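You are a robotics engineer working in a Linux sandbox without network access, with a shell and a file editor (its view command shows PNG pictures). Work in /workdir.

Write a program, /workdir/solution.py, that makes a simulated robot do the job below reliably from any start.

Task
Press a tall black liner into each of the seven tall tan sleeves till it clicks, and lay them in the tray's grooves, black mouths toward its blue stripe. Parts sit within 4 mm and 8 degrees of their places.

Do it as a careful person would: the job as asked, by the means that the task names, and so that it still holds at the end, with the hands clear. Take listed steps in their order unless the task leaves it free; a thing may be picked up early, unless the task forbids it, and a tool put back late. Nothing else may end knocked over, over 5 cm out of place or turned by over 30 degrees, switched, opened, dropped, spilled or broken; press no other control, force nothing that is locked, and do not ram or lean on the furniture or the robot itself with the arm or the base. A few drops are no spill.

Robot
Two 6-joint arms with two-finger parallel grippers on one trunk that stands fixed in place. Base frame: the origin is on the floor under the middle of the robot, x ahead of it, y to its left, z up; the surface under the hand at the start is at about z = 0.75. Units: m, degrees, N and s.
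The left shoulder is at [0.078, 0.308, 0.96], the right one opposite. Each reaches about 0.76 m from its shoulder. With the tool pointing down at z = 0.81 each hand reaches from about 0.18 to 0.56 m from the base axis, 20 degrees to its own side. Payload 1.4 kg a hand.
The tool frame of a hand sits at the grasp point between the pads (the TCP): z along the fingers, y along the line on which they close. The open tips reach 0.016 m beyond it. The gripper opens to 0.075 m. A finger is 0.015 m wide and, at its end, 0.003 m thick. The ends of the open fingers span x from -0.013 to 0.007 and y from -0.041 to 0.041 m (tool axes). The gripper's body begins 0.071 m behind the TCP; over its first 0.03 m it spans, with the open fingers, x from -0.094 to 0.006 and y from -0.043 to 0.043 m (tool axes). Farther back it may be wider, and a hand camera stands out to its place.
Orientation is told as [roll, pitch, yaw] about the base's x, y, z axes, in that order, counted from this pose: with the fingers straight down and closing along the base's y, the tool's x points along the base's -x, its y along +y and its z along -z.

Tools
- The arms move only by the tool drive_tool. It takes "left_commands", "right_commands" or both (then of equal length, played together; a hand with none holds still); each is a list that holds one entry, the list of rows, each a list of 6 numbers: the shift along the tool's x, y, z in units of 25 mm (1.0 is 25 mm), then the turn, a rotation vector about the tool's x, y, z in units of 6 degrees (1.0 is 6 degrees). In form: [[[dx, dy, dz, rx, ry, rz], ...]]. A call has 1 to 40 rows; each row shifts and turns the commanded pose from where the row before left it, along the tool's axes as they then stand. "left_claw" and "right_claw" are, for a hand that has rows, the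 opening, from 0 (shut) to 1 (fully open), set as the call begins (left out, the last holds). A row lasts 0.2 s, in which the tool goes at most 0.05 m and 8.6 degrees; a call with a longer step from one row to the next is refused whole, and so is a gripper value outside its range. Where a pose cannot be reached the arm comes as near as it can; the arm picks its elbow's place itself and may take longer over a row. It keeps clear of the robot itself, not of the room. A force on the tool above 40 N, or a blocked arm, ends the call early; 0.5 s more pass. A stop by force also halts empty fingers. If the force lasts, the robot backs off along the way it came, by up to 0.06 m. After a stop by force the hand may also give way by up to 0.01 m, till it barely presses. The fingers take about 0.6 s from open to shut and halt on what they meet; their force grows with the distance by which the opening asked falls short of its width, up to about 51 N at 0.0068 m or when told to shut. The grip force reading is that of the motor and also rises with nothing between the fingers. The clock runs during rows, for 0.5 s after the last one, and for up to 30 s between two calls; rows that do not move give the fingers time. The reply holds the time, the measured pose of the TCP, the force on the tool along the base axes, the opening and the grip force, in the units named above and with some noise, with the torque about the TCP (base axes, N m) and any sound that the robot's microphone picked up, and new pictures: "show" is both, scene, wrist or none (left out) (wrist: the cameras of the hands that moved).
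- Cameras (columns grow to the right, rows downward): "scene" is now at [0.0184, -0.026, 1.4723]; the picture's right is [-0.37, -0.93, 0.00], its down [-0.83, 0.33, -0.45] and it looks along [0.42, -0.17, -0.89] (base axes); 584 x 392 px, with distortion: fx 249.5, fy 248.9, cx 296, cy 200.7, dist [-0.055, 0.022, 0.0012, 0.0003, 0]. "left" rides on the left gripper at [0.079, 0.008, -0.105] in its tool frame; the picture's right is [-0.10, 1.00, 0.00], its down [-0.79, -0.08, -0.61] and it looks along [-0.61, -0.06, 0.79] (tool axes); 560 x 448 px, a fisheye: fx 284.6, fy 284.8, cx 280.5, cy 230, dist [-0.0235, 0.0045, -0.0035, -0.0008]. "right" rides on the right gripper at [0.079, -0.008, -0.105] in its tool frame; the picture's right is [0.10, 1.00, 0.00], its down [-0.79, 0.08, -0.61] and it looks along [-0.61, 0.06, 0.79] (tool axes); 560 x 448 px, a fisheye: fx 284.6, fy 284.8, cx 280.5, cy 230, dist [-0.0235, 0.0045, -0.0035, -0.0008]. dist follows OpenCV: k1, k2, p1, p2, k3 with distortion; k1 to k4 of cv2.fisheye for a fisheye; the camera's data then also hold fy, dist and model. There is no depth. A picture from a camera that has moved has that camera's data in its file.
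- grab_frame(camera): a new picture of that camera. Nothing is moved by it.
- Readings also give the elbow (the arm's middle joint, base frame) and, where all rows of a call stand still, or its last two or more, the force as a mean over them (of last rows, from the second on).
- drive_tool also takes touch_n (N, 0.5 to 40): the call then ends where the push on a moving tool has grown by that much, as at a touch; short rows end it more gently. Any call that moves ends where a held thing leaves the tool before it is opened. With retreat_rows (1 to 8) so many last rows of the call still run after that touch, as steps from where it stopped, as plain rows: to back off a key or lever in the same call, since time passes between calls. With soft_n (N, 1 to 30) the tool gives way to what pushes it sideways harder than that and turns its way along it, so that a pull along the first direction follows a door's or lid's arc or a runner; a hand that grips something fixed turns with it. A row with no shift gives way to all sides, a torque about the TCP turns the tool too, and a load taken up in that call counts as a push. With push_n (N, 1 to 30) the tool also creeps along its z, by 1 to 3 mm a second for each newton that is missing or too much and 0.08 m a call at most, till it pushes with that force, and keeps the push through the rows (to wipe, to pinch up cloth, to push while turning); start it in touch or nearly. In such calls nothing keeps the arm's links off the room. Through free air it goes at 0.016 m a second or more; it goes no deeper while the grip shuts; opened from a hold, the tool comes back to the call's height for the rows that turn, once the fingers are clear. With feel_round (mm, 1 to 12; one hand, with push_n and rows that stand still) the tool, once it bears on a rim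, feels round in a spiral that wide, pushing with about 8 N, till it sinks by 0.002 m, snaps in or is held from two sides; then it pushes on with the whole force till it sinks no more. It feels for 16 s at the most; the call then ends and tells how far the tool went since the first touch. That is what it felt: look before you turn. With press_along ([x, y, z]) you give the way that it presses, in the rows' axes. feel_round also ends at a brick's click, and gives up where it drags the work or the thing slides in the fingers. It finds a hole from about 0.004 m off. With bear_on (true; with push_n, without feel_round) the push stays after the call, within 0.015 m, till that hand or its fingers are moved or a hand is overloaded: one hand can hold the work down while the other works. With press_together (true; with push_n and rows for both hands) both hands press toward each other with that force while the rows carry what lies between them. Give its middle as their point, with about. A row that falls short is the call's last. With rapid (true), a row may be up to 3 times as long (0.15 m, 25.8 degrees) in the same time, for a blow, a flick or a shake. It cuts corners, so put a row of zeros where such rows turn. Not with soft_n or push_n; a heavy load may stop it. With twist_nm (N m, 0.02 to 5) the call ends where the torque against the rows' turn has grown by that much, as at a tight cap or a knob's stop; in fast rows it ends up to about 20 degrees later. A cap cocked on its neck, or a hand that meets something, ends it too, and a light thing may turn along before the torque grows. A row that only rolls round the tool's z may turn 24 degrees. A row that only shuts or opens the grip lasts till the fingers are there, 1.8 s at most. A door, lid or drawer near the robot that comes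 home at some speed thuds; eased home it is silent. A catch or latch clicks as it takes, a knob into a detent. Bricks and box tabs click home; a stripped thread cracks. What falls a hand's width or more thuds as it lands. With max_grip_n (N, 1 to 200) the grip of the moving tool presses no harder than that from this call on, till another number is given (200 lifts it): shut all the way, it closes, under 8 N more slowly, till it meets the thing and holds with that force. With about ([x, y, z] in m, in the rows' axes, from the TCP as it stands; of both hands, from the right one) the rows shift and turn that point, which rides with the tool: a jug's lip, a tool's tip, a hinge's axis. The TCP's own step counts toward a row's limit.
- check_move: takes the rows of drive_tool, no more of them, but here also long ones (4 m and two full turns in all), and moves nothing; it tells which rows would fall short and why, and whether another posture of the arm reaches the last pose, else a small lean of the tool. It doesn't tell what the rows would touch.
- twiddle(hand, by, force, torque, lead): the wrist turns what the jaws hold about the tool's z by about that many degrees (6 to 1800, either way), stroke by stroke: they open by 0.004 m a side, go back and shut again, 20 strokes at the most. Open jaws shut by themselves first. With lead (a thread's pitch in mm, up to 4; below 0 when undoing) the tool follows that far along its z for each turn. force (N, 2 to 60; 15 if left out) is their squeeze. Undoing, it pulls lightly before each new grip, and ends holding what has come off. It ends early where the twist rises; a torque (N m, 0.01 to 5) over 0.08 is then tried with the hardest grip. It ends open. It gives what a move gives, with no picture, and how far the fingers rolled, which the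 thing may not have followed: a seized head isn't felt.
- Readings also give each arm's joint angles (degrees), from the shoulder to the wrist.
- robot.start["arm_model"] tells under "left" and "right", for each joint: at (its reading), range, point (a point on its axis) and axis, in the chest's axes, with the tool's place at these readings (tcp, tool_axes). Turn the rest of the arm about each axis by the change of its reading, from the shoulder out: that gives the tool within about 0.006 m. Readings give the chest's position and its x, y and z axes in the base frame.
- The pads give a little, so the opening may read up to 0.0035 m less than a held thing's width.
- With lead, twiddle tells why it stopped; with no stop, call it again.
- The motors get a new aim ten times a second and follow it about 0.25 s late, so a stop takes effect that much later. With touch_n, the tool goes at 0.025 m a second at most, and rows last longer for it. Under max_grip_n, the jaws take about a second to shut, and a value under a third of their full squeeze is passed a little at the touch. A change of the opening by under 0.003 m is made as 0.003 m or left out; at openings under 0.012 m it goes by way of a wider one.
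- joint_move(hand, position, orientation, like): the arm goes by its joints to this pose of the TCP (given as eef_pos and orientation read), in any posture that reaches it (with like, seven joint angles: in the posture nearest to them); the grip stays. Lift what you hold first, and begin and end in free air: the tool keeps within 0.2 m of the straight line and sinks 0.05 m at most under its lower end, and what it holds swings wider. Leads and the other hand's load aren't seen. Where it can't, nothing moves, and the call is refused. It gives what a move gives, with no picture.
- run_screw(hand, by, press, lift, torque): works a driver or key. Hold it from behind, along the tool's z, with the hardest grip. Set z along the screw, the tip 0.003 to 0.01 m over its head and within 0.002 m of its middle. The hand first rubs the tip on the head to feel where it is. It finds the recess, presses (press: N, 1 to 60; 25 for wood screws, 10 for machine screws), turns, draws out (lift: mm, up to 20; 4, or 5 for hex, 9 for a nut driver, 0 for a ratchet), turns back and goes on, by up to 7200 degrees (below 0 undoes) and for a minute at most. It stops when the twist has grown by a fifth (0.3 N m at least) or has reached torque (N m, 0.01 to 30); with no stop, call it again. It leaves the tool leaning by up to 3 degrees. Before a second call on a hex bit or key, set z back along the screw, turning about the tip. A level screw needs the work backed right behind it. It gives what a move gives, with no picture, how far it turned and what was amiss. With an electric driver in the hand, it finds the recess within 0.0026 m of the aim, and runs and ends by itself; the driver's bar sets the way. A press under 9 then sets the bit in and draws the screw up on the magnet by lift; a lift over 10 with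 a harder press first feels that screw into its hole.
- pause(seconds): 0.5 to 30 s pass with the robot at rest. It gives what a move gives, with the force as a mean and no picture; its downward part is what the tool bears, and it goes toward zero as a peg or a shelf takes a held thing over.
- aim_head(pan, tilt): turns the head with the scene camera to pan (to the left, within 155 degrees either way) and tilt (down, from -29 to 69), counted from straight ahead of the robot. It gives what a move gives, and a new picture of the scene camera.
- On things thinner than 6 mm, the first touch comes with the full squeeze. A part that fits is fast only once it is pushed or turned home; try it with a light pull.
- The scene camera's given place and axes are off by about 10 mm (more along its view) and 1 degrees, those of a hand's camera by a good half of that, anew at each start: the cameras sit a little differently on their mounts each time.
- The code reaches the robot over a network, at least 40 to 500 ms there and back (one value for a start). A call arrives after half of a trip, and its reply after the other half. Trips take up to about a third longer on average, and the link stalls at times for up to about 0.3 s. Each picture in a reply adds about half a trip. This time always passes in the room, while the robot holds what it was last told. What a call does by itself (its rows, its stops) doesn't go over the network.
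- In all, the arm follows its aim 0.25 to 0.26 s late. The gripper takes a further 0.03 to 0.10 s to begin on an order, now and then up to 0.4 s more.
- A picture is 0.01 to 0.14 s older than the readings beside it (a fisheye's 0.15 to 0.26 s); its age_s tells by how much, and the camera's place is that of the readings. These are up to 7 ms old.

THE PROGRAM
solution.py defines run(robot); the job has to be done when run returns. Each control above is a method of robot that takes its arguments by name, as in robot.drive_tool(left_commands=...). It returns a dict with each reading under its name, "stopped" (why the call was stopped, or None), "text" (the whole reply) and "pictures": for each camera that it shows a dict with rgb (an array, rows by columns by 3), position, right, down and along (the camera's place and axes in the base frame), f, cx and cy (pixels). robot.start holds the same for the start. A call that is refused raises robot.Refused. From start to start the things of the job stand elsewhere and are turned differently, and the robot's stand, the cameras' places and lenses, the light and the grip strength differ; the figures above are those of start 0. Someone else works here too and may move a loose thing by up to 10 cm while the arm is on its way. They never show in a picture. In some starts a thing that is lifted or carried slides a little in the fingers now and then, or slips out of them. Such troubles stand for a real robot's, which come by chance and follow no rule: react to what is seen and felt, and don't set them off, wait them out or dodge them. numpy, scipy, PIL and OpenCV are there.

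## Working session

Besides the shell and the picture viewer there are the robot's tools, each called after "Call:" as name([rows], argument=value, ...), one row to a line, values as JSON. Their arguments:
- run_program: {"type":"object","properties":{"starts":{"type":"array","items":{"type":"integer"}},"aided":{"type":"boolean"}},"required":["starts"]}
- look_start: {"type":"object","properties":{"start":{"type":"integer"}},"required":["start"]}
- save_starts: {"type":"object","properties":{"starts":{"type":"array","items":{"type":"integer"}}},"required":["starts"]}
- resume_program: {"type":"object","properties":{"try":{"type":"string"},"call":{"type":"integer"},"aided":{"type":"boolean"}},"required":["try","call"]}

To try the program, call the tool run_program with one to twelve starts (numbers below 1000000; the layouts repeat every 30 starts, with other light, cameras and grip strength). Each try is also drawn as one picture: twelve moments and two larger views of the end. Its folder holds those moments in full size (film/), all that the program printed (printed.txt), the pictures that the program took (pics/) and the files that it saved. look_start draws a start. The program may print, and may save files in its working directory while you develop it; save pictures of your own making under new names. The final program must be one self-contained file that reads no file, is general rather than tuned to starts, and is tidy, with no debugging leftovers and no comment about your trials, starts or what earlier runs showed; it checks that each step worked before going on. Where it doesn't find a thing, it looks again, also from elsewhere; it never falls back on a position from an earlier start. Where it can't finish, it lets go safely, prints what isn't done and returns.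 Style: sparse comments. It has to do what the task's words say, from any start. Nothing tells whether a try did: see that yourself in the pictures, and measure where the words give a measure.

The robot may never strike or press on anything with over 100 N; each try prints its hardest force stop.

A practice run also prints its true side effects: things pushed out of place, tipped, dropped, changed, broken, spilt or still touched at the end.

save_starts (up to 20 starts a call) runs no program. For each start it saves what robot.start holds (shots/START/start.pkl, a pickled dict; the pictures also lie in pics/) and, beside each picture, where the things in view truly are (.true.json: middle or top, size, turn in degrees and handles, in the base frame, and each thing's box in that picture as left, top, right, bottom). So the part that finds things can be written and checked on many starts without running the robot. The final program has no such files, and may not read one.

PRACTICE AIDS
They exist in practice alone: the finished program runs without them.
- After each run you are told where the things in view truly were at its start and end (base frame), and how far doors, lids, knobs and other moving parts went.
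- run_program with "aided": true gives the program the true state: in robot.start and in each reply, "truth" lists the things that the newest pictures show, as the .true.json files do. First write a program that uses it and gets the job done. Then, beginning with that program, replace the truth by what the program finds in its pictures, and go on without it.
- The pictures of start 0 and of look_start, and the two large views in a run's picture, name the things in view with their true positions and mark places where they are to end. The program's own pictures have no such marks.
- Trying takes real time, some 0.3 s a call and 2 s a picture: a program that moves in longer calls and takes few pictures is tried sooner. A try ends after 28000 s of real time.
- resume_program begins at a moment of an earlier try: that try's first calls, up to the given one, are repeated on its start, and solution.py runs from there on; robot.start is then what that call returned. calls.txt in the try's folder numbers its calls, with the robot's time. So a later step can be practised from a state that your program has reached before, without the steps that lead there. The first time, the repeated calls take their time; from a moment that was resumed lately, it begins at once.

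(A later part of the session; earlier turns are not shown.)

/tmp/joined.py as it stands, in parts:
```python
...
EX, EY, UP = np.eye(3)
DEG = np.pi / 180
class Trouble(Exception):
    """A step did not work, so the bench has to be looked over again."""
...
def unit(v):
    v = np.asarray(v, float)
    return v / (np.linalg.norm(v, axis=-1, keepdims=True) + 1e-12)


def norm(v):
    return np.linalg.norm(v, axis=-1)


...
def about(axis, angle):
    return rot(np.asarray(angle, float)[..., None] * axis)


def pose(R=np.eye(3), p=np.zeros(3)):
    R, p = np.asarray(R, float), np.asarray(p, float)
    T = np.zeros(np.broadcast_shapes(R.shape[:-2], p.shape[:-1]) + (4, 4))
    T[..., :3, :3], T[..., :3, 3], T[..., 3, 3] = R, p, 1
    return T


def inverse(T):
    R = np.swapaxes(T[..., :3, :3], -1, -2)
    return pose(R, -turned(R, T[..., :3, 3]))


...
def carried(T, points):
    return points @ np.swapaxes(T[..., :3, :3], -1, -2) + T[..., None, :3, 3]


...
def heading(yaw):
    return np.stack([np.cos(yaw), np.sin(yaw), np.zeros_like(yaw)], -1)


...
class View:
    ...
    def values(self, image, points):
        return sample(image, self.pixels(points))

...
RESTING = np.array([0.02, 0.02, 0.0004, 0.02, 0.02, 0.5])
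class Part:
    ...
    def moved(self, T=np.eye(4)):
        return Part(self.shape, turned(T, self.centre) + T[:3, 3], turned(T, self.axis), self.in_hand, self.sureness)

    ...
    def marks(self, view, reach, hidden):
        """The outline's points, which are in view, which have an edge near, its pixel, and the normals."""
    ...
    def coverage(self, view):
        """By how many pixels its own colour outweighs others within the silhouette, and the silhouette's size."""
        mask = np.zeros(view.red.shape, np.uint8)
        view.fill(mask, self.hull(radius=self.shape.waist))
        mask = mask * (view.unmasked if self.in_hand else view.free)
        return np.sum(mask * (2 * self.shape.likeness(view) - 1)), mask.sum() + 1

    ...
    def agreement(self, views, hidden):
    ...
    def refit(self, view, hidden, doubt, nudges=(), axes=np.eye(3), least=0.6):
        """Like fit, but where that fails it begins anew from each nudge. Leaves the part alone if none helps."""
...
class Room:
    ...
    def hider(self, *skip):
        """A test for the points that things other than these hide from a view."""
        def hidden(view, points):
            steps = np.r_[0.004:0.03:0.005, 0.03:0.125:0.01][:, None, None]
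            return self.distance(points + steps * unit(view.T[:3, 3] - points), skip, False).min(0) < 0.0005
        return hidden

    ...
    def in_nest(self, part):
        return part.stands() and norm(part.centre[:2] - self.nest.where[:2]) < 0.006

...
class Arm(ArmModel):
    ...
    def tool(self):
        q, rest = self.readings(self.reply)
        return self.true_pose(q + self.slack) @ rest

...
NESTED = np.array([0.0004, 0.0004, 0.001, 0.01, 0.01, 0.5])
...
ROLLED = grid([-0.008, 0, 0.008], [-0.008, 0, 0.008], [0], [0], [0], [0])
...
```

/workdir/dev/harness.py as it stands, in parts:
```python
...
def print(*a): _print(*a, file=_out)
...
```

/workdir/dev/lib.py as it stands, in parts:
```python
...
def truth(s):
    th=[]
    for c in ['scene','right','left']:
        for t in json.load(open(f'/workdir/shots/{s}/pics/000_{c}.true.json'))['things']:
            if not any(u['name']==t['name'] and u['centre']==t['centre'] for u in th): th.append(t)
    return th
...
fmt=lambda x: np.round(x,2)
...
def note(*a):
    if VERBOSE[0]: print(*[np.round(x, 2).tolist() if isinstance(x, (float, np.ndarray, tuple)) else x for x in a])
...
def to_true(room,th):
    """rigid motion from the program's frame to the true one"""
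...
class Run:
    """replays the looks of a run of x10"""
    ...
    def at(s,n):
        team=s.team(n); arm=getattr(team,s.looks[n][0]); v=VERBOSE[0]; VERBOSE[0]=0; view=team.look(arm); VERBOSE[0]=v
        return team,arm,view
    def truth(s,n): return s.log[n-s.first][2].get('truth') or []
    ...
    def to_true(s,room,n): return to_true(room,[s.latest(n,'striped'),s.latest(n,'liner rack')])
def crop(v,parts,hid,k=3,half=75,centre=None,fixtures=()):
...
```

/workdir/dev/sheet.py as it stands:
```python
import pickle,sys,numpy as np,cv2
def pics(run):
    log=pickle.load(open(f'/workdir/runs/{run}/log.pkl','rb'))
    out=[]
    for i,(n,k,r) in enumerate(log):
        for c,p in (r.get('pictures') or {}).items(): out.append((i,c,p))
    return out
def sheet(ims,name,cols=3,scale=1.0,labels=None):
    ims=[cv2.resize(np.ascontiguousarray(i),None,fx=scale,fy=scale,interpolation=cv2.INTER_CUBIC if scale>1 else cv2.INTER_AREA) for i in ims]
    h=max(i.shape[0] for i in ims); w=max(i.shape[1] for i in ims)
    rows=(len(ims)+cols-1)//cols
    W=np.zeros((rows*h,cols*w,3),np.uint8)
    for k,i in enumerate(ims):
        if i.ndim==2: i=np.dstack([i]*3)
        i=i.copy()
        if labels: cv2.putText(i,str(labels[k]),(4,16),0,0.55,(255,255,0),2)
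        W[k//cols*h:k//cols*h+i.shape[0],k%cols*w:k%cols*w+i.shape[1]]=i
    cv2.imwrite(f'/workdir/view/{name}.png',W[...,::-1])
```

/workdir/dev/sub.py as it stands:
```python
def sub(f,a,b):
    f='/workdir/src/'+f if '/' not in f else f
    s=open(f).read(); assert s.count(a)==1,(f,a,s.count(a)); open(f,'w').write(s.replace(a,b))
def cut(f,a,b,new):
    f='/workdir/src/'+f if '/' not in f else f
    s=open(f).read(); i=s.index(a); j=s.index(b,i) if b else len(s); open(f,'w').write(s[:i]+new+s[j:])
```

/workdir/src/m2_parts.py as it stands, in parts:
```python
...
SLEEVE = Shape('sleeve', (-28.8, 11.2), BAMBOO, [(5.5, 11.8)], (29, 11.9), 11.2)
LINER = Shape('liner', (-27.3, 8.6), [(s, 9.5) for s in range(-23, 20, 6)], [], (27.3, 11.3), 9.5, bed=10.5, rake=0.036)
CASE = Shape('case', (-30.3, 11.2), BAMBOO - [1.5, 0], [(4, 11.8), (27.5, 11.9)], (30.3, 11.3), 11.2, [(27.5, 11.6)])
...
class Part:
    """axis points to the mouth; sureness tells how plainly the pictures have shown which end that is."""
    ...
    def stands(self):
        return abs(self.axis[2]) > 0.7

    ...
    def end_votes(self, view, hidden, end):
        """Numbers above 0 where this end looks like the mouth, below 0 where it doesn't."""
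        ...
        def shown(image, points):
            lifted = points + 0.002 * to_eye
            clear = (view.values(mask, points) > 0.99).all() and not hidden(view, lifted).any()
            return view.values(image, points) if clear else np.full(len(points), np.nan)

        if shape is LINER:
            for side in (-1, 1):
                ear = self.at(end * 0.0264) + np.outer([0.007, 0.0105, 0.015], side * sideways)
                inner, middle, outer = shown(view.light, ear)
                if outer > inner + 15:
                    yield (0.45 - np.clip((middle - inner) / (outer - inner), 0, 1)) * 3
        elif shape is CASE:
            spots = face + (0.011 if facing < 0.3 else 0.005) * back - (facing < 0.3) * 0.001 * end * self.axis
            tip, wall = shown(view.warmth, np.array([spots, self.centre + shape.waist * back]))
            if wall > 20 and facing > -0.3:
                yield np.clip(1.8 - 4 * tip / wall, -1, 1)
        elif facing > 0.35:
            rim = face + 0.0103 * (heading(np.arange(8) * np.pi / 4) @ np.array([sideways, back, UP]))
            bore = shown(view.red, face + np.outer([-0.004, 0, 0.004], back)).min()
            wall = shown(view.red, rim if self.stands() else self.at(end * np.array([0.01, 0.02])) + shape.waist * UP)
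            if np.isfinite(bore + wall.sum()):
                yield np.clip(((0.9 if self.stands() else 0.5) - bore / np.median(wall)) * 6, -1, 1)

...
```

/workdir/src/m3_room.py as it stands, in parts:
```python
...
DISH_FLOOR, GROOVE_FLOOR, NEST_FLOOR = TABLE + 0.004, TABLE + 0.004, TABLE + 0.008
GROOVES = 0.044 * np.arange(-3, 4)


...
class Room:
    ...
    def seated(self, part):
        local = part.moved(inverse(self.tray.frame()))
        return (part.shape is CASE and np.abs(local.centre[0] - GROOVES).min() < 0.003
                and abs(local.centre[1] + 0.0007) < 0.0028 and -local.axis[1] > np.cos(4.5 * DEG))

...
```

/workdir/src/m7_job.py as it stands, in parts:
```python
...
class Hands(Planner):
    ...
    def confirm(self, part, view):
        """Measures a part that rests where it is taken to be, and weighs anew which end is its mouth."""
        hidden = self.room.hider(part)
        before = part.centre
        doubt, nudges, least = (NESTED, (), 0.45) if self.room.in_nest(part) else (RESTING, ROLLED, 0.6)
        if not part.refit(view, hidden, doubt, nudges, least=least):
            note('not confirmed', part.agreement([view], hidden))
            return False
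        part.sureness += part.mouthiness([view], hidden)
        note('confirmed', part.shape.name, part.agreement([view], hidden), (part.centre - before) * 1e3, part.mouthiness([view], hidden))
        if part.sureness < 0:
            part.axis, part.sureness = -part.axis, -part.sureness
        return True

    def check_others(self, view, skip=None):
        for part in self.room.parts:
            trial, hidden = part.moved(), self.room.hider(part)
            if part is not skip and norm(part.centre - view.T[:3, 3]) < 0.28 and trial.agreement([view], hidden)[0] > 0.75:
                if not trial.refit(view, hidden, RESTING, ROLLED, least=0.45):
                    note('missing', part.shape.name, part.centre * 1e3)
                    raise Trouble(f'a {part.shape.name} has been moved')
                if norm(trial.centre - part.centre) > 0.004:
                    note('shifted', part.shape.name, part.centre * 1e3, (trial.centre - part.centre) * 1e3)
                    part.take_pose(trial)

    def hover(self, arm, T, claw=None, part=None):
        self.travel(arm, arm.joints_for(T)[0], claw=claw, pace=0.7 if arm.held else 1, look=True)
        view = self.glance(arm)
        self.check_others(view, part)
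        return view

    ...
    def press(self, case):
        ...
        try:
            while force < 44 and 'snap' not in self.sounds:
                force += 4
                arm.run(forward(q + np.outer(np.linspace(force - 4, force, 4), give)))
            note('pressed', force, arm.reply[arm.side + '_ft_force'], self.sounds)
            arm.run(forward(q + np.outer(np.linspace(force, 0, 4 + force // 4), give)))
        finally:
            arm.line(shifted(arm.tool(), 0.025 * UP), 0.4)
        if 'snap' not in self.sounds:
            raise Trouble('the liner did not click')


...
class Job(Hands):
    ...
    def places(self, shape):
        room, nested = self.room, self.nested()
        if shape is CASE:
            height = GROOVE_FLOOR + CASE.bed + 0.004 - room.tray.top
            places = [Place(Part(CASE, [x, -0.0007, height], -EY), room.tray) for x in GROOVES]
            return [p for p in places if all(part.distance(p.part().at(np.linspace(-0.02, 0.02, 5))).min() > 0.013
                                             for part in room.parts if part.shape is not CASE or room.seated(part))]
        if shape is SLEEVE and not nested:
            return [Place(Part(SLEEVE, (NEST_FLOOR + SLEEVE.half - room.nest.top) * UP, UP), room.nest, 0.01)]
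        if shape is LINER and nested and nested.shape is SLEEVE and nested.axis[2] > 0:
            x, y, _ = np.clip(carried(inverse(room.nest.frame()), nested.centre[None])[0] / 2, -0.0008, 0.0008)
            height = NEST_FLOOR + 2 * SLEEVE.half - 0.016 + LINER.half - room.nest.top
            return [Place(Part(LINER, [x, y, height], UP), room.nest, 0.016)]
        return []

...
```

```bash
cd /workdir/dev; cat > k1.py <<'E'
# replays check_others and the confirmation of nested parts on all looks
from lib import *
from multiprocessing import Pool
import os
def one(name):
    R=Run(name); out=[]; count=0
    for n,(side,d) in sorted(R.looks.items()):
        if n%1: continue
        team,arm,v=R.at(n); room=team.room; marks=sum(int(m[0].sum()) for m in v.marks.values())
        for part in room.parts:
            trial,hidden=part.moved(),room.hider(part)
            if norm(part.centre-v.T[:3,3])>.28: continue
            iv,sh=trial.agreement([v],hidden)
            if room.in_nest(part) and norm(v.tool[:2,3]-part.centre[:2])<.03:
                if not trial.refit(v,hidden,NESTED,(),least=.45): out.append(f'{name}:{n} NEST {part.shape.name} {iv:.2f} {sh:.2f} marks {marks}')
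            elif iv>.75:
                count+=1
                if not trial.refit(v,hidden,RESTING,ROLLED,least=.45): out.append(f'{name}:{n} missing {part.shape.name} {fmt(part.centre)} {sh:.2f} marks {marks}')
                elif norm(trial.centre-part.centre)>.004: out.append(f'{name}:{n} shifted {part.shape.name} {fmt(part.centre)} {fmt((trial.centre-part.centre)*1e3)} {sh:.2f} {trial.agreement([v],hidden)[1]:.2f} marks {marks}')
    return out,count
if __name__=='__main__':
    names=[os.path.basename(d) for d in sorted(glob.glob(f'/workdir/runs/{sys.argv[1]}*')) if os.path.getsize(d+'/looks.pkl')>1000]
    for r,c in Pool(2).map(one,names): print(c,len(r)); print('\n'.join(r[:16]))
E
time OMP_NUM_THREADS=1 python k1.py 026 | cut -c1-130
```

```text
270 38
026_start0:50 NEST sleeve 0.00 0.00 marks 241
026_start0:51 NEST sleeve 0.00 0.00 marks 240
026_start0:88 shifted case [ 0.28 -0.43  0.76] [ 7.57 -2.04  0.18] 0.21 1.00 marks 86
026_start0:134 NEST sleeve 0.00 0.00 marks 364
026_start0:135 NEST sleeve 0.00 0.00 marks 344
026_start0:171 shifted sleeve [0.44 0.16 0.77] [-3.59  3.81 -0.03] 0.18 0.61 marks 0
026_start0:178 shifted case [0.31 0.22 0.76] [6.87 2.88 0.24] 0.03 0.94 marks 0
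026_start0:179 shifted sleeve [0.51 0.17 0.78] [-6.41  3.66 -0.05] 0.33 1.00 marks 0
026_start0:196 shifted sleeve [0.51 0.18 0.78] [4.32 0.12 0.01] 0.11 1.00 marks 96
026_start0:226 NEST sleeve 0.00 0.00 marks 350
026_start0:227 NEST sleeve 0.00 0.00 marks 353
026_start0:260 shifted sleeve [0.51 0.18 0.78] [10.04 -5.96  0.21] 0.35 0.79 marks 0
026_start0:260 shifted sleeve [0.44 0.16 0.77] [ 7.59 -5.16  0.35] 0.03 0.73 marks 0
026_start0:261 shifted sleeve [0.52 0.17 0.78] [-7.71  4.24  0.5 ] 0.50 0.91 marks 0
026_start0:267 shifted case [0.31 0.16 0.76] [4.15 0.46 0.38] 0.12 0.97 marks 0
026_start0:268 shifted sleeve [0.52 0.17 0.78] [-11.38   4.93  -0.  ] 0.04 1.00 marks 0
229 25
026_start1:48 NEST sleeve 0.00 0.00 marks 209
026_start1:49 NEST sleeve 0.00 0.00 marks 211
026_start1:72 missing sleeve [ 0.51 -0.04  0.78] 0.26 marks 25
026_start1:72 missing liner [ 0.53 -0.19  0.76] 0.33 marks 25
026_start1:133 shifted liner [ 0.54 -0.39  0.76] [-4.25 -1.79 -0.16] 0.00 0.50 marks 0
026_start1:141 NEST sleeve 0.00 0.00 marks 206
026_start1:142 NEST sleeve 0.00 0.00 marks 208
026_start1:177 shifted sleeve [0.43 0.11 0.77] [-2.09  3.46 -0.07] 0.31 0.65 marks 0
026_start1:230 NEST sleeve 0.00 0.00 marks 208
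026_start1:231 NEST sleeve 0.00 0.00 marks 205
026_start1:272 shifted case [0.37 0.27 0.76] [-8.29  4.73  0.23] 0.15 0.94 marks 0
026_start1:316 NEST sleeve 0.00 0.00 marks 150
026_start1:317 NEST sleeve 0.00 0.00 marks 149
026_start1:345 shifted sleeve [0.43 0.11 0.77] [ 9.39 -2.63  0.38] 0.03 0.93 marks 0
026_start1:346 shifted sleeve [0.44 0.1  0.77] [ 3.06 -4.01  0.33] 0.26 0.79 marks 0
026_start1:353 shifted case [0.37 0.27 0.76] [ 6.41 -2.47  0.46] 0.06 0.66 marks 0
334 42
026_start2:50 NEST sleeve 0.00 0.00 marks 200
026_start2:51 NEST sleeve 0.00 0.00 marks 196
026_start2:81 shifted sleeve [0.42 0.27 0.77] [-5.57  3.26 -0.15] 0.07 1.00 marks 0
026_start2:88 shifted case [0.25 0.36 0.76] [5.05 1.76 0.22] 0.24 1.00 marks 0
026_start2:106 shifted sleeve [0.42 0.27 0.77] [ 4.2  -3.62 -0.02] 0.08 0.92 marks 91
026_start2:134 missing liner [ 0.22 -0.28  0.76] 0.04 marks 143
026_start2:136 NEST sleeve 0.00 0.00 marks 205
026_start2:137 NEST sleeve 0.00 0.00 marks 194
026_start2:170 shifted sleeve [0.42 0.27 0.77] [4.76 2.52 0.34] 0.25 0.82 marks 0
026_start2:179 shifted case [0.31 0.36 0.76] [2.18 7.87 0.32] 0.06 0.62 marks 0
026_start2:180 shifted sleeve [0.43 0.27 0.77] [-5.05 -0.25 -0.09] 0.45 1.00 marks 0
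026_start2:180 shifted case [0.31 0.37 0.76] [-5.54 -2.72  0.21] 0.00 1.00 marks 0
026_start2:247 shifted sleeve [0.31 0.38 0.78] [  5.99 -11.19  -0.01] 0.00 1.00 marks 92
026_start2:278 NEST sleeve 0.00 0.00 marks 198
026_start2:279 NEST sleeve 0.00 0.00 marks 188
026_start2:312 missing liner [ 0.37 -0.27  0.76] 0.39 marks 34
223 21
026_start3:46 NEST sleeve 0.00 0.00 marks 192
026_start3:47 NEST sleeve 0.00 0.00 marks 198
026_start3:109 missing liner [ 0.41 -0.25  0.76] 0.27 marks 129
026_start3:115 missing liner [ 0.41 -0.25  0.76] 0.12 marks 121
026_start3:116 NEST sleeve 0.00 0.00 marks 194
026_start3:117 NEST sleeve 0.00 0.00 marks 194
026_start3:187 NEST sleeve 0.00 0.00 marks 187
026_start3:188 NEST sleeve 0.00 0.00 marks 190
026_start3:221 missing liner [ 0.41 -0.25  0.76] 0.28 marks 239
026_start3:238 shifted liner [ 0.4  -0.24  0.76] [ 12.35 -10.32   0.03] 0.07 1.00 marks 235
026_start3:258 NEST sleeve 0.00 0.00 marks 179
026_start3:259 NEST sleeve 0.00 0.00 marks 190
026_start3:338 NEST sleeve 0.00 0.00 marks 182
026_start3:339 NEST sleeve 0.00 0.00 marks 184
026_start3:380 missing liner [ 0.41 -0.25  0.76] 0.32 marks 185
026_start3:435 NEST sleeve 0.00 0.00 marks 176
266 17
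026_start4:48 NEST sleeve 0.00 0.00 marks 194
026_start4:49 NEST sleeve 0.00 0.00 marks 198
026_start4:125 NEST sleeve 0.00 0.00 marks 198
026_start4:126 NEST sleeve 0.00 0.00 marks 202
026_start4:195 NEST sleeve 0.00 0.00 marks 184
026_start4:196 NEST sleeve 0.00 0.00 marks 188
026_start4:270 NEST sleeve 0.00 0.00 marks 199
026_start4:271 NEST sleeve 0.00 0.00 marks 202
026_start4:359 NEST sleeve 0.00 0.00 marks 186
026_start4:360 NEST sleeve 0.00 0.00 marks 187
026_start4:361 NEST sleeve 0.00 0.00 marks 187
026_start4:394 shifted case [0.23 0.14 0.77] [-0.88  4.48  0.26] 0.54 0.92 marks 259
026_start4:448 NEST sleeve 0.00 0.00 marks 188
026_start4:449 NEST sleeve 0.00 0.00 marks 185
026_start4:524 missing liner [ 0.26 -0.28  0.76] 0.07 marks 146
026_start4:534 NEST sleeve 0.00 0.00 marks 191
290 25
026_start5:43 shifted liner [0.52 0.03 0.76] [ 0.19 -4.71 -0.01] 0.54 0.61 marks 86
026_start5:51 NEST sleeve 0.00 0.00 marks 201
026_start5:52 NEST sleeve 0.00 0.00 marks 203
026_start5:75 shifted liner [ 0.41 -0.05  0.76] [  2.16 -14.28  -0.  ] 0.32 0.52 marks 120
026_start5:112 shifted sleeve [0.48 0.28 0.77] [ 3.65 -3.76  0.09] 0.11 0.89 marks 6
026_start5:134 NEST sleeve 0.00 0.00 marks 199
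026_start5:135 NEST sleeve 0.00 0.00 marks 204
026_start5:159 missing liner [ 0.41 -0.05  0.76] 0.45 marks 118
026_start5:181 shifted sleeve [0.48 0.28 0.77] [ 2.94 -3.78  0.07] 0.13 1.00 marks 0
026_start5:219 NEST sleeve 0.00 0.00 marks 181
026_start5:220 NEST sleeve 0.00 0.00 marks 189
026_start5:295 missing case [ 0.55 -0.34  0.78] 0.00 marks 0
026_start5:367 NEST sleeve 0.00 0.00 marks 177
026_start5:368 NEST sleeve 0.00 0.00 marks 177
026_start5:470 NEST sleeve 0.08 0.00 marks 187
026_start5:471 NEST sleeve 0.08 0.00 marks 193
313 18
026_start8:49 NEST sleeve 0.00 0.00 marks 198
026_start8:50 NEST sleeve 0.00 0.00 marks 194
026_start8:139 NEST sleeve 0.00 0.00 marks 200
026_start8:140 NEST sleeve 0.00 0.00 marks 199
026_start8:149 NEST sleeve 0.00 0.00 marks 195
026_start8:304 NEST sleeve 0.00 0.00 marks 199
026_start8:305 NEST sleeve 0.00 0.00 marks 200
026_start8:390 NEST sleeve 0.00 0.00 marks 189
026_start8:391 NEST sleeve 0.00 0.00 marks 184
026_start8:475 NEST sleeve 0.00 0.00 marks 187
026_start8:476 NEST sleeve 0.00 0.00 marks 184
026_start8:517 shifted case [0.31 0.22 0.76] [-7.05 -0.45  0.47] 0.03 0.84 marks 0
026_start8:563 NEST sleeve 0.00 0.00 marks 139
026_start8:564 NEST sleeve 0.00 0.00 marks 141
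026_start8:606 shifted sleeve [0.44 0.21 0.77] [ 3.27 -2.33  0.41] 0.17 1.00 marks 38
026_start8:667 NEST sleeve 0.00 0.00 marks 142
real	1m18.360s
user	2m24.669s
sys	0m1.017s
```

```bash
cd /workdir/dev; cat > k2.py <<'E'
# crops round the known part nearest to a place: run:call:x:y ...
from lib import *
ims=[];L=[];runs={}
for a in sys.argv[2:]:
    s,n,x,y=a.split(':'); R=runs.setdefault(s,Run(f'{sys.argv[1]}_start{s}')); team,arm,v=R.at(int(n)); room=team.room
    p=min(room.parts,key=lambda p:norm(p.centre[:2]-[float(x),float(y)])); T=R.to_true(room,int(n)); q=p.moved(T)
    t=min([t for t in R.truth(int(n)) if 'tall' in t['name']],key=lambda t:norm(q.centre-t['centre']),default=None)
    print(a,p.shape.name,p.agreement([v],room.hider(p)),t and (t['name'][-6:],(q.centre-t['centre'])*1e3,t['tilt']))
    ims.append(crop(v,[p],room.hider(p),3,60,None,room.fixtures)); L.append(a)
sheet(ims,'a',4,1,L)
E
OMP_NUM_THREADS=1 python k2.py 026 3:109:.41:-.25 3:221:.41:-.25 3:380:.41:-.25 2:134:.22:-.28 2:312:.37:-.27 4:524:.26:-.28 5:75:.41:-.05 5:159:.41:-.05 5:295:.55:-.34 1:72:.51:-.04 1:72:.53:-.19 4:394:.23:.14
```

```text
3:109:.41:-.25 liner (np.float64(1.0), np.float64(0.26666666666666666)) (' liner', array([ 0.87,  0.58, -0.29]), 88)
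3:221:.41:-.25 liner (np.float64(0.8928571428571429), np.float64(0.28)) (' liner', array([ 0.46,  0.32, -0.29]), 88)
3:380:.41:-.25 liner (np.float64(0.7857142857142857), np.float64(0.3181818181818182)) (' liner', array([ 0.32,  0.1 , -0.58]), 88)
2:134:.22:-.28 liner (np.float64(0.8333333333333334), np.float64(0.04)) (' liner', array([ 0.57,  1.85, -0.48]), 88)
2:312:.37:-.27 liner (np.float64(1.0), np.float64(0.39285714285714285)) (' liner', array([-0.46,  0.41, -0.61]), 88)
4:524:.26:-.28 liner (np.float64(1.0), np.float64(0.07142857142857142)) (' liner', array([-7.83, -0.69, -0.5 ]), 88)
5:75:.41:-.05 liner (np.float64(0.7857142857142857), np.float64(0.3181818181818182)) (' liner', array([-0.25,  0.23, -0.34]), 88)
5:159:.41:-.05 liner (np.float64(0.7857142857142857), np.float64(0.45454545454545453)) (' liner', array([-0.12,  0.12, -0.34]), 88)
5:295:.55:-.34 case (np.float64(1.0), np.float64(0.0)) ('sleeve', array([ 1.47, -0.89, 18.3 ]), 90)
1:72:.51:-.04 sleeve (np.float64(0.8214285714285714), np.float64(0.2608695652173913)) ('sleeve', array([-0.5 , -0.14,  0.34]), 0)
1:72:.53:-.19 liner (np.float64(1.0), np.float64(0.3333333333333333)) (' liner', array([-1.08,  0.84, -0.31]), 88)
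4:394:.23:.14 case (np.float64(0.7647058823529411), np.float64(0.5384615384615384)) ('sleeve', array([ 0.74, -3.71, -0.52]), 90)
```

View /workdir/view/a.png

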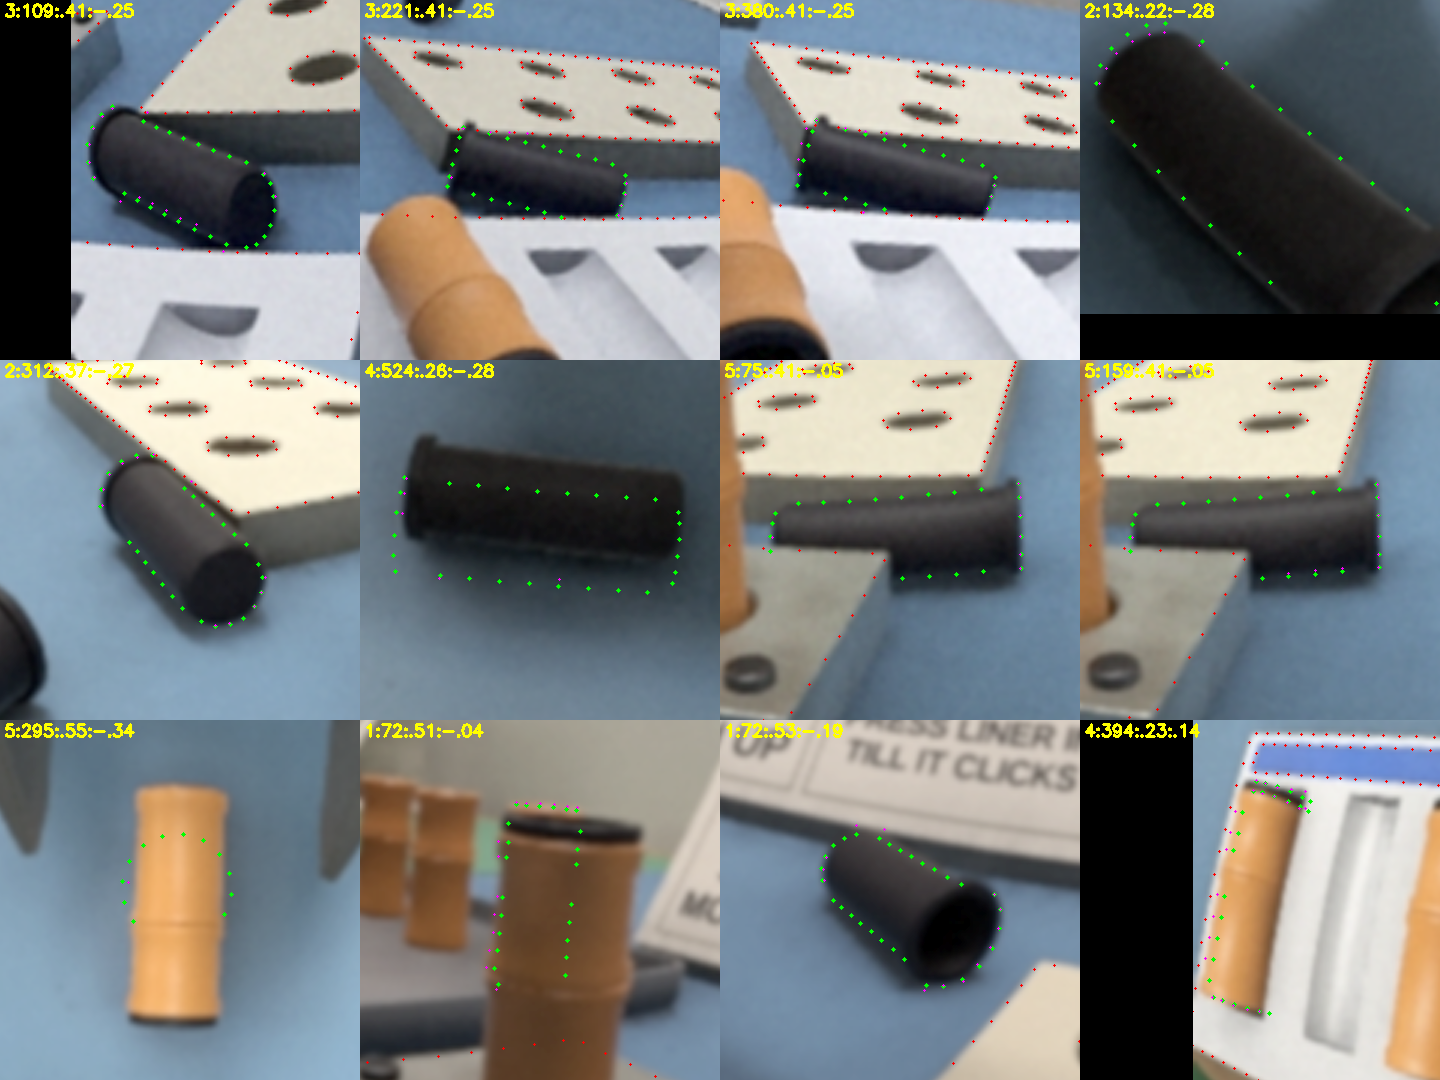

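```bash
cd /workdir/dev; cat > _e.py <<'E'
from sub import *
cut('m7_job.py',"    def check_others","    def hover",'''    def check_others(self, view, skip=None):
        for part in self.room.parts:
            ray = view.T[:3, 3] - part.centre
            if part is not skip and norm(ray) < min(0.3, ray[2] / 0.45) and part.coverage(view)[0] < 0:
                if part.agreement([view], self.room.hider(part))[0] > 0.75:
                    note('missing', part.shape.name, part.centre * 1e3)
                    raise Trouble(f'a {part.shape.name} has been moved')

''')
E
python _e.py; cat > k1.py <<'E'
# replays check_others on all looks
from lib import *
from multiprocessing import Pool
import os
def one(name):
    R=Run(name); out=[]; rows=[]
    for n,(side,d) in sorted(R.looks.items()):
        team,arm,v=R.at(n); room=team.room; marks=sum(int(m[0].sum()) for m in v.marks.values())
        for part in room.parts:
            ray=v.T[:3,3]-part.centre
            if norm(ray)<min(.3,ray[2]/.45) and part.agreement([v],room.hider(part))[0]>.75:
                c,s=part.coverage(v); rows.append(c/s)
                if c/s<.25: out.append(f'{name[9:]}:{n}:{part.centre[0]:.2f}:{part.centre[1]:.2f} {part.shape.name} {c/s:.2f} marks {marks}')
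    return out,rows
if __name__=='__main__':
    names=[os.path.basename(d) for d in sorted(glob.glob(f'/workdir/runs/{sys.argv[1]}*')) if os.path.getsize(d+'/looks.pkl')>1000]
    for r,c in Pool(2).map(one,names): print(len(c),np.percentile(c,[1,10,50])); print('\n'.join(r[:16]))
E
time OMP_NUM_THREADS=1 python k1.py 026 | cut -c1-130; OMP_NUM_THREADS=1 python k2.py 026 2:716:.43:0 3:349:.48:-.14 5:230:.43:0 5:240:.43:0 5:531:.43:0 5:241:.43:0 2>&1 | tail; grep -h -B3 "not in the nest" ../runs/026*/out.txt | cut -c1-150
```

```text
289 [0.51 0.69 0.89]

247 [0.59 0.74 0.9 ]
1:272:0.37:0.27 case 0.19 marks 0
355 [0.54 0.75 0.92]
2:247:0.31:0.38 sleeve -0.20 marks 92
253 [0.53 0.69 0.84]
3:238:0.40:-0.24 liner -0.51 marks 235
3:447:0.40:-0.24 liner -0.45 marks 214
290 [0.61 0.83 0.93]

318 [0.62 0.77 0.92]

333 [0.69 0.83 0.92]

5:240:.43:0 case (np.float64(0.75), np.float64(0.3333333333333333)) ('sleeve', array([-0.75, -0.51,  1.23]), 0)
5:531:.43:0 case (np.float64(0.75), np.float64(0.4166666666666667)) ('sleeve', array([-0.01, -0.26,  1.24]), 0)
Traceback (most recent call last):
  File "/workdir/dev/k2.py", line 5, in <module>
    s,n,x,y=a.split(':'); R=runs.setdefault(s,Run(f'{sys.argv[1]}_start{s}')); team,arm,v=R.at(int(n)); room=team.room
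                                                                                          ~~~~^^^^^^^^
  File "/workdir/dev/lib.py", line 108, in at
    team=s.team(n); arm=getattr(team,s.looks[n][0]); v=VERBOSE[0]; VERBOSE[0]=0; view=team.look(arm); VERBOSE[0]=v
                                     ~~~~~~~^^^
KeyError: 241
[716] look left {0: 134, 1: 55, 2: 26} [0.07, -0.02, -0.0, 0.03, 0.17, 0.18] 
[716] shifted case [255.48, 72.34, 765.7] [-6.09, 4.35, 0.03]
[716] not confirmed [0.69, 0.44]
the case is not in the nest; looking again
--
--- step at call 348 clock 765.9 cpu 47
[349] look right {0: 131, 1: 53, 2: 28} [-0.09, -0.01, -0.01, 0.03, -0.15, 0.03] 
[349] not confirmed [0.69, 0.39]
the case is not in the nest; looking again
--
--- step at call 228 clock 622.5 cpu 39
[230] look right {0: 121, 1: 80, 2: 26} [-0.06, -0.04, -0.01, 0.07, -0.03, 0.01] 
[230] not confirmed [0.69, 0.33]
the case is not in the nest; looking again
--
--- step at call 238 clock 674.4 cpu 42
[240] look right {0: 117, 1: 106, 2: 28} [-0.06, -0.03, 0.01, 0.12, -0.02, 0.1] 
[240] not confirmed [0.69, 0.39]
the case is not in the nest; looking again
--
--- step at call 529 clock 1435.2 cpu 79
[531] look right {0: 123, 1: 75, 2: 26} [-0.06, -0.05, 0.01, 0.07, -0.02, -0.02] 
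[531] not confirmed [0.69, 0.44]
the case is not in the nest; looking again
real	0m58.881s
user	1m47.894s
sys	0m0.887s
```

```bash
cd /workdir/dev; OMP_NUM_THREADS=1 python k2.py 026 2:716:.43:0 3:349:.48:-.14 5:230:.43:0 5:531:.43:0 2>&1 | tail -4
```

```text
2:716:.43:0 case (np.float64(0.75), np.float64(0.375)) ('sleeve', array([-0.47,  0.37,  0.69]), 0)
3:349:.48:-.14 case (np.float64(0.75), np.float64(0.3333333333333333)) ('sleeve', array([0.07, 1.25, 1.13]), 0)
5:230:.43:0 case (np.float64(0.75), np.float64(0.3333333333333333)) ('sleeve', array([-0.47, -0.14,  1.25]), 0)
5:531:.43:0 case (np.float64(0.75), np.float64(0.4166666666666667)) ('sleeve', array([-0.01, -0.26,  1.24]), 0)
```

View /workdir/view/a.png

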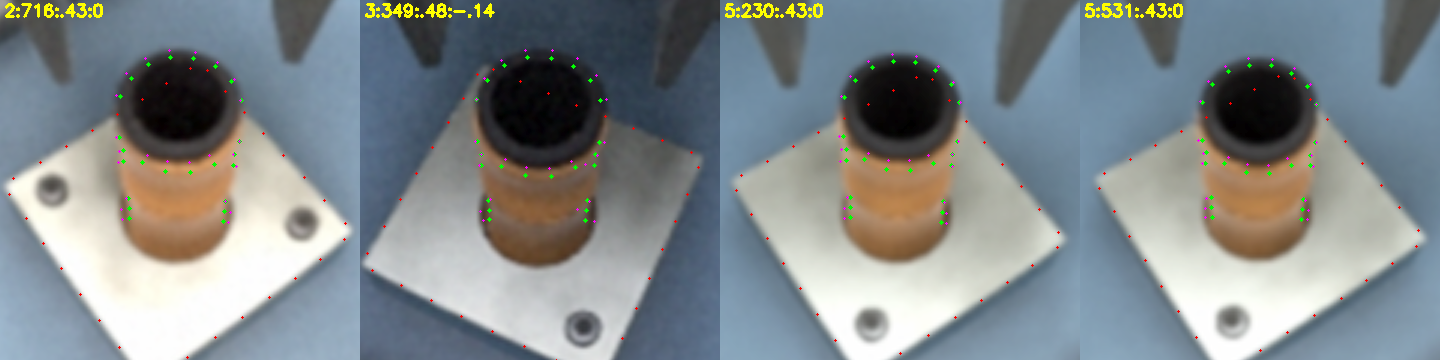

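```bash
cd /workdir/dev; cat > _e.py <<'E'
from sub import *
sub('m2_parts.py',"""            spots = face + (0.011 if facing < 0.3 else 0.005) * back - (facing < 0.3) * 0.001 * end * self.axis
            tip, wall = shown(view.warmth, np.array([spots, self.centre + shape.waist * back]))
            if wall > 20 and facing > -0.3:
""","""            spot = face + (0.011 * back - 0.001 * end * self.axis if facing < 0.3 else -0.009 * back)
            tip, wall = shown(view.warmth, np.array([spot, self.centre + shape.waist * back]))
            if wall > 20 and facing > -0.3:
""")
E
python _e.py; cat > k3.py <<'E'
# collar votes on parts that are known to be sleeves or cases
from lib import *
from multiprocessing import Pool
import os
def one(name):
    R=Run(name); rows=[]
    for n,(side,d) in sorted(R.looks.items()):
        team,arm,v=R.at(n); room=team.room
        for part in room.parts:
            hid=room.hider(part)
            if part.shape is LINER or norm(v.T[:3,3]-part.centre)>.4 or part.agreement([v],hid)[0]<.5: continue
            p=part.moved()
            if not p.refit(v,hid,RESTING,least=.7): continue
            case=Part(CASE,p.at((p.shape is SLEEVE)*.0015),p.axis)
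            for end in (-1,1):
                for vote in case.end_votes(v,hid,end):
                    rows.append([p.shape is CASE,end,p.stands(),end*p.axis@unit(v.T[:3,3]-p.centre),norm(v.T[:3,3]-part.centre),vote,int(name[9:]),n,*p.centre[:2]])
    return rows
if __name__=='__main__':
    names=[os.path.basename(d) for d in sorted(glob.glob(f'/workdir/runs/{sys.argv[1]}*')) if os.path.getsize(d+'/looks.pkl')>1000][:4]
    A=np.array([x for r in Pool(2).map(one,names) for x in r],float)
    for c in (0,1):
        for e in (-1,1):
            for st in (0,1):
                for lo,hi in((-1,.3),(.3,.7),(.7,1)):
                    a=A[(A[:,0]==c)&(A[:,1]==e)&(A[:,2]==st)&(A[:,3]>lo)&(A[:,3]<=hi)]
                    if len(a): print(('sleeve','case')[c],e,('lies','stands')[st],lo,len(a),np.percentile(a[:,5],[2,10,50,90,98]))
E
time OMP_NUM_THREADS=1 python k3.py 026; grep -n -B12 -A3 "no case can" ../runs/026_start3/out.txt | cut -c1-190 | head -50
```

```text
sleeve -1 lies -1 183 [-1.   -1.   -1.   -0.96 -0.77]
sleeve -1 lies 0.3 11 [-1. -1. -1. -1. -1.]
sleeve -1 stands -1 19 [-1. -1. -1. -1. -1.]
sleeve 1 lies -1 115 [-0.2   0.43  1.    1.    1.  ]
sleeve 1 lies 0.3 75 [-1.   -0.26  1.    1.    1.  ]
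sleeve 1 lies 0.7 49 [-1.    0.06  0.41  0.75  0.85]
sleeve 1 stands -1 52 [-1.   -1.   -0.81  0.95  1.  ]
sleeve 1 stands 0.3 107 [-1.  -1.   0.3  1.   1. ]
sleeve 1 stands 0.7 244 [-1.   -1.   -1.   -0.9  -0.18]
case -1 lies -1 268 [-1.   -1.   -1.   -1.   -0.69]
case -1 lies 0.3 147 [-1.   -1.    0.69  1.    1.  ]
case -1 lies 0.7 1 [0.49 0.49 0.49 0.49 0.49]
case 1 lies -1 481 [1. 1. 1. 1. 1.]
case 1 lies 0.3 42 [1. 1. 1. 1. 1.]
case 1 lies 0.7 14 [1. 1. 1. 1. 1.]
case 1 stands -1 6 [1. 1. 1. 1. 1.]
case 1 stands 0.3 3 [1. 1. 1. 1. 1.]
case 1 stands 0.7 67 [0.88 1.   1.   1.   1.  ]
449---- step at call 492 clock 1105.0 cpu 62
450-[492] deliver 1.4 [333.35, -273.85, 769.5] [-1.0, -0.0, 0.0] [4.07, 44.47, 8.44, 57.78, 2.89, 1.75]
451-[494] look right {0: 179} [-0.03, -0.02, -0.06, -0.17, -0.0, 0.1] 
452-[494] held [0.57, 0.94] [-3.76, 0.01, 10.39] [0.94, -0.0, 0.34]  0.0
453-[495] look right {0: 164} [0.08, -0.01, -0.03, -0.11, -0.01, -0.04] 
454-[495] held [0.57, 0.62] [-3.76, 0.01, 10.39] [0.94, -0.0, 0.34]  0.0
455-[500] down [-3.17, -0.38, -1.25]
456-[503] look right {0: 199} [0.01, -0.0, -0.02, -0.07, -0.02, 0.05] 
457-[503] confirmed case [0.86, 1.0] [3.34, -0.15, 0.09] 0.6666667
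458-      truth sleeve [0.339, -0.272, 0.766] tilt 90 yaw 91.0
459-      truth  liner [0.335, -0.272, 0.766] tilt 90 yaw 91.0
460---- step at call 503 clock 1124.8 cpu 63
461:no case can be reached; looking again
462-[505] look right {0: 147, 1: 130, 2: 32} [0.01, -0.02, -0.04, -0.11, 0.13, 0.07] 
463-[506] look right {0: 190, 1: 142, 2: 32} [-0.1, -0.0, 0.04, 0.2, 0.05, 0.11] 
464-[507] look right {0: 152, 1: 142, 2: 32} [0.16, 0.01, -0.04, -0.19, 0.11, -0.08] 
--
577-      truth  liner [0.333, -0.049, 0.766] tilt 90 yaw 90.0
578-      truth  liner [0.331, -0.093, 0.766] tilt 90 yaw 90.0
579-      truth  liner [0.334, -0.269, 0.766] tilt 90 yaw 90.0
580---- step at call 619 clock 1382.7 cpu 75
581-[621] look right {0: 61, 1: 142, 2: 32} [-0.01, -0.03, -0.04, -0.13, -0.02, -0.09] 
582-[622] look right {0: 180, 1: 23, 2: 32} [-0.03, -0.03, -0.03, -0.04, -0.12, -0.08] 
583-[623] look right {0: 208, 1: 120} [0.15, 0.01, -0.02, -0.1, 0.15, -0.11] 
584-[625] look left {} [0.0, 0.0, 0.0, 0.0, 0.0, 0.0] 
585-[626] look left {0: 210, 1: 87, 2: 32} [-0.0, -0.0, -0.02, -0.13, -0.08, -0.03] 
586-[627] look left {} [0.0, 0.0, 0.0, 0.0, 0.0, 0.0] 
587-surveyed 7 [('c', 334, -51), ('c', 332, -184), ('c', 333, -95), ('c', 331, -7), ('c', 334, -140), ('c', 336, -271), ('c', 333, -227)]
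588---- step at call 627 clock 1407.1 cpu 77
589:no case can be reached; looking again
590-[629] look right {0: 216, 1: 142, 2: 32} [0.0, -0.02, -0.03, -0.15, 0.04, 0.03] 
591-[630] look right {0: 82, 2: 32} [-0.08, -0.04, -0.02, 0.04, -0.11, -0.07] 
592-[631] look right {1: 142, 2: 32} [0.06, -0.04, -0.03, -0.04, 0.05, -0.07] 
593-[633] look left {0: 133} [-0.02, -0.0, 0.01, 0.01, -0.05, -0.02] 
594-[634] look left {0: 216, 1: 127, 2: 27} [0.13, -0.02, -0.03, -0.07, 0.16, -0.06] 
595-[635] look left {0: 49, 1: 142, 2: 32} [-0.12, -0.01, -0.03, -0.09, -0.13, 0.05] 
596-surveyed 7 [('c', 334, -50), ('c', 332, -184), ('c', 333, -95), ('c', 332, -6), ('c', 334, -139), ('c', 336, -271), ('c', 333, -227)]
597---- step at call 635 clock 1443.5 cpu 81
598:no case can be reached; looking again
599-[637] look right {0: 85, 1: 142, 2: 32} [-0.06, -0.05, -0.05, -0.07, -0.06, 0.03] 
600-[638] look right {0: 216, 1: 125, 2: 17} [-0.06, -0.04, -0.04, -0.02, -0.05, -0.01] 
601-[639] look right {0: 100, 1: 83, 2: 32} [0.05, -0.04, -0.05, -0.09, 0.11, -0.02] 
602-[641] look left {} [0.0, 0.0, 0.0, 0.0, 0.0, 0.0] 
603-[642] look left {0: 216, 1: 142, 2: 32} [0.11, 0.03, 0.04, 0.12, 0.14, 0.0] 
604-[643] look left {0: 208, 1: 123, 2: 32} [0.08, 0.01, -0.01, -0.04, 0.13, -0.05] 
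605-surveyed 7 [('c', 334, -50), ('c', 332, -183), ('c', 333, -94), ('c', 332, -6), ('c', 335, -139), ('c', 336, -271), ('c', 333, -227)]
606---- step at call 643 clock 1473.7 cpu 84
607:no case can be reached; looking again
608-[645] look right {0: 165, 1: 142, 2: 32} [-0.02, -0.01, -0.03, -0.09, 0.06, 0.1] 
609-[646] look right {0: 114, 1: 63, 2: 32} [-0.03, -0.03, -0.04, -0.08, 0.04, 0.08] 
real	0m38.828s
user	1m16.064s
sys	0m0.388s
```

```bash
cd /workdir/dev; cat > _e.py <<'E'
from sub import *
cut('m2_parts.py',"        elif shape is CASE:\n","        elif facing > 0.35:",'''        elif shape is CASE and facing > -0.3:
            half_ring = heading(np.arange(-2, 3) * np.pi / 5) @ np.array([back, sideways, UP])
            if facing < 0.3:
                vote = 2 * shown(view.black, face - 0.0015 * end * self.axis + 0.011 * half_ring[1:4]).mean() - 1
            else:
                vote = 1 - 2 * shown(view.tan, face - 0.0102 * half_ring).max()
            if np.isfinite(vote):
                yield vote
''')
sub('m2_parts.py',"        elif facing > 0.35:","        elif shape is SLEEVE and facing > 0.35:")
E
python _e.py; OMP_NUM_THREADS=1 python k3.py 026; cat > g1.py <<'E'
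# the cases in the tray's frame at the end, from the truth
from lib import *
for d in sorted(glob.glob(f'/workdir/runs/{sys.argv[1]}*')):
    log=pickle.load(open(d+'/log.pkl','rb')); rows={}; trays=[]
    for n,k,r in log:
        th=r.get('truth') or []; tray=[t for t in th if t['name'].startswith('striped')]
        for t in tray[:1]:
            trays.append([*t['centre'][:2],t['yaw']]); T=inverse(pose(about(UP,t['yaw']*DEG),t['centre']))
            for s in th:
                p=carried(T,np.array([s['centre']]))[0]*1e3
                if 'sleeve' in s['name'] and 'tall' in s['name'] and abs(p[0])<165 and abs(p[1])<30 and p[2]<16: rows[round(p[0]/44)]=f'{p[0]-44*round(p[0]/44):.0f}/{p[1]:.1f}'+(f'/t{s["tilt"]}' if s['tilt']!=90 else '')
    print(d[-10:],fmt((np.array(trays[-1])-trays[0])*[1e3,1e3,1]),[rows[k] for k in sorted(rows)])
E
python g1.py 026
```

```text
sleeve -1 lies -1 183 [-1. -1. -1. -1. -1.]
sleeve -1 lies 0.3 10 [-1. -1. -1. -1. -1.]
sleeve -1 stands -1 14 [-1. -1. -1. -1. -1.]
sleeve 1 lies -1 107 [-1.   -1.   -1.   -0.88 -0.74]
sleeve 1 lies 0.3 67 [-1.   -1.   -0.34  0.94  1.  ]
sleeve 1 lies 0.7 35 [-1.   -1.   -1.   -0.82 -0.43]
sleeve 1 stands -1 47 [-1. -1. -1. -1. -1.]
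sleeve 1 stands 0.3 104 [-1.  -1.   0.2  1.   1. ]
sleeve 1 stands 0.7 236 [-1.   -1.   -1.   -0.66 -0.35]
case -1 lies -1 259 [-1. -1. -1. -1. -1.]
case -1 lies 0.3 23 [-1.   -1.   -1.   -1.   -0.99]
case 1 lies -1 487 [-0.83 -0.48  0.27  0.92  1.  ]
case 1 lies 0.3 32 [-0.92 -0.15  0.44  0.81  0.96]
case 1 lies 0.7 12 [1. 1. 1. 1. 1.]
case 1 stands -1 6 [0.51 0.67 0.96 1.   1.  ]
case 1 stands 0.3 3 [0.87 0.89 1.   1.   1.  ]
case 1 stands 0.7 67 [1. 1. 1. 1. 1.]
026_start0 [-3. -5.  0.] ['-0/0.7', '-0/0.5', '-0/0.2', '-0/1.0', '-0/1.8', '0/-0.5', '-1/-0.7']
026_start1 [-2. -6.  0.] ['-0/0.9', '1/-0.4', '-0/-0.7', '0/0.0', '0/2.7', '0/3.4', '0/2.1']
026_start2 [-1.  6.  0.] ['0/1.5', '-0/1.3', '-0/1.1', '-1/0.9', '0/-1.1', '-1/-1.4', '-0/-1.5']
026_start3 [0. 3. 0.] ['-1/0.0', '-1/2.0', '-1/1.0', '0/2.0', '-1/0.0', '0/1.0', '-1/1.0']
026_start4 [ 0. -5.  0.] ['1/1.9', '-0/1.4', '1/1.4', '-1/1.2', '1/1.2', '-1/-1.2', '-0/0.1']
026_start5 [-1.  3.  0.] ['-0/0.3', '1/1.5', '0/1.8', '1/1.0', '0/2.2', '0/2.5', '0/2.7']
026_start7 [0. 0. 0.] []
026_start8 [-2. -7.  0.] ['1/-0.8', '-0/-0.8', '1/-1.0', '0/0.0', '0/-1.1', '0/0.8', '-1/1.8']
```

```bash
cd /workdir/dev; cat > _e.py <<'E'
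from sub import *
cut('m2_parts.py',"            if facing < 0.3:\n","            if np.isfinite(vote)",'''            if facing < 0.3:
                vote = np.minimum(4 * shown(view.black, self.at(end * 0.0288) + 0.011 * half_ring[1:4]).mean() - 1, 1)
            else:
                vote = 1 - 2 * shown(view.tan, np.vstack([self.at(end * s) - 0.0102 * half_ring for s in (0.0273, 0.0303)])).max()
''')
sub('m3_room.py',"and abs(local.centre[1] + 0.0007) < 0.0028 and","and abs(local.centre[1] - GROOVE_MIDDLE) < 0.004 and")
sub('m3_room.py',"GROOVES = 0.044 * np.arange(-3, 4)\n","GROOVES, GROOVE_MIDDLE = 0.044 * np.arange(-3, 4), -0.0007\n")
sub('m7_job.py',"[x, -0.0007, height]","[x, GROOVE_MIDDLE, height]")
cut('m7_job.py',"        hidden = self.room.hider(part)\n        before = part.centre","        part.sureness += ",'''        hidden = self.room.hider(part)
        before = part.centre
        if self.room.in_nest(part):
            covered, size = part.coverage(view)
            found = part.refit(view, hidden, NESTED, least=0.45) or covered > 0.6 * size
        else:
            found = part.refit(view, hidden, RESTING, ROLLED)
        if not found:
            note('not confirmed', part.agreement([view], hidden), part.coverage(view))
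            return False
''')
sub('m7_job.py',"""        if 'snap' not in self.sounds:
            raise Trouble('the liner did not click')""","""        if 'snap' not in self.sounds:
            self.room.parts.remove(case)
            raise Trouble('the liner did not click')""")
E
python _e.py; OMP_NUM_THREADS=1 python k3.py 026; cd ..; ./mk.sh x10 none 0 0 0
```

```text
sleeve -1 lies -1 183 [-1. -1. -1. -1. -1.]
sleeve -1 lies 0.3 10 [-1. -1. -1. -1. -1.]
sleeve -1 stands -1 14 [-1. -1. -1. -1. -1.]
sleeve 1 lies -1 107 [-1.   -1.   -1.   -0.77 -0.49]
sleeve 1 lies 0.3 66 [-1.   -1.   -1.   -0.89 -0.54]
sleeve 1 lies 0.7 35 [-1. -1. -1. -1. -1.]
sleeve 1 stands -1 47 [-1. -1. -1. -1. -1.]
sleeve 1 stands 0.3 104 [-1.   -1.   -1.   -0.7  -0.57]
sleeve 1 stands 0.7 236 [-1. -1. -1. -1. -1.]
case -1 lies -1 259 [-1. -1. -1. -1. -1.]
case -1 lies 0.3 23 [-1.   -1.   -1.   -1.   -0.98]
case 1 lies -1 487 [-0.66  0.03  1.    1.    1.  ]
case 1 lies 0.3 32 [-0.84  0.7   1.    1.    1.  ]
case 1 lies 0.7 12 [1. 1. 1. 1. 1.]
case 1 stands -1 6 [1. 1. 1. 1. 1.]
case 1 stands 0.3 3 [1. 1. 1. 1. 1.]
case 1 stands 0.7 67 [1. 1. 1. 1. 1.]
```

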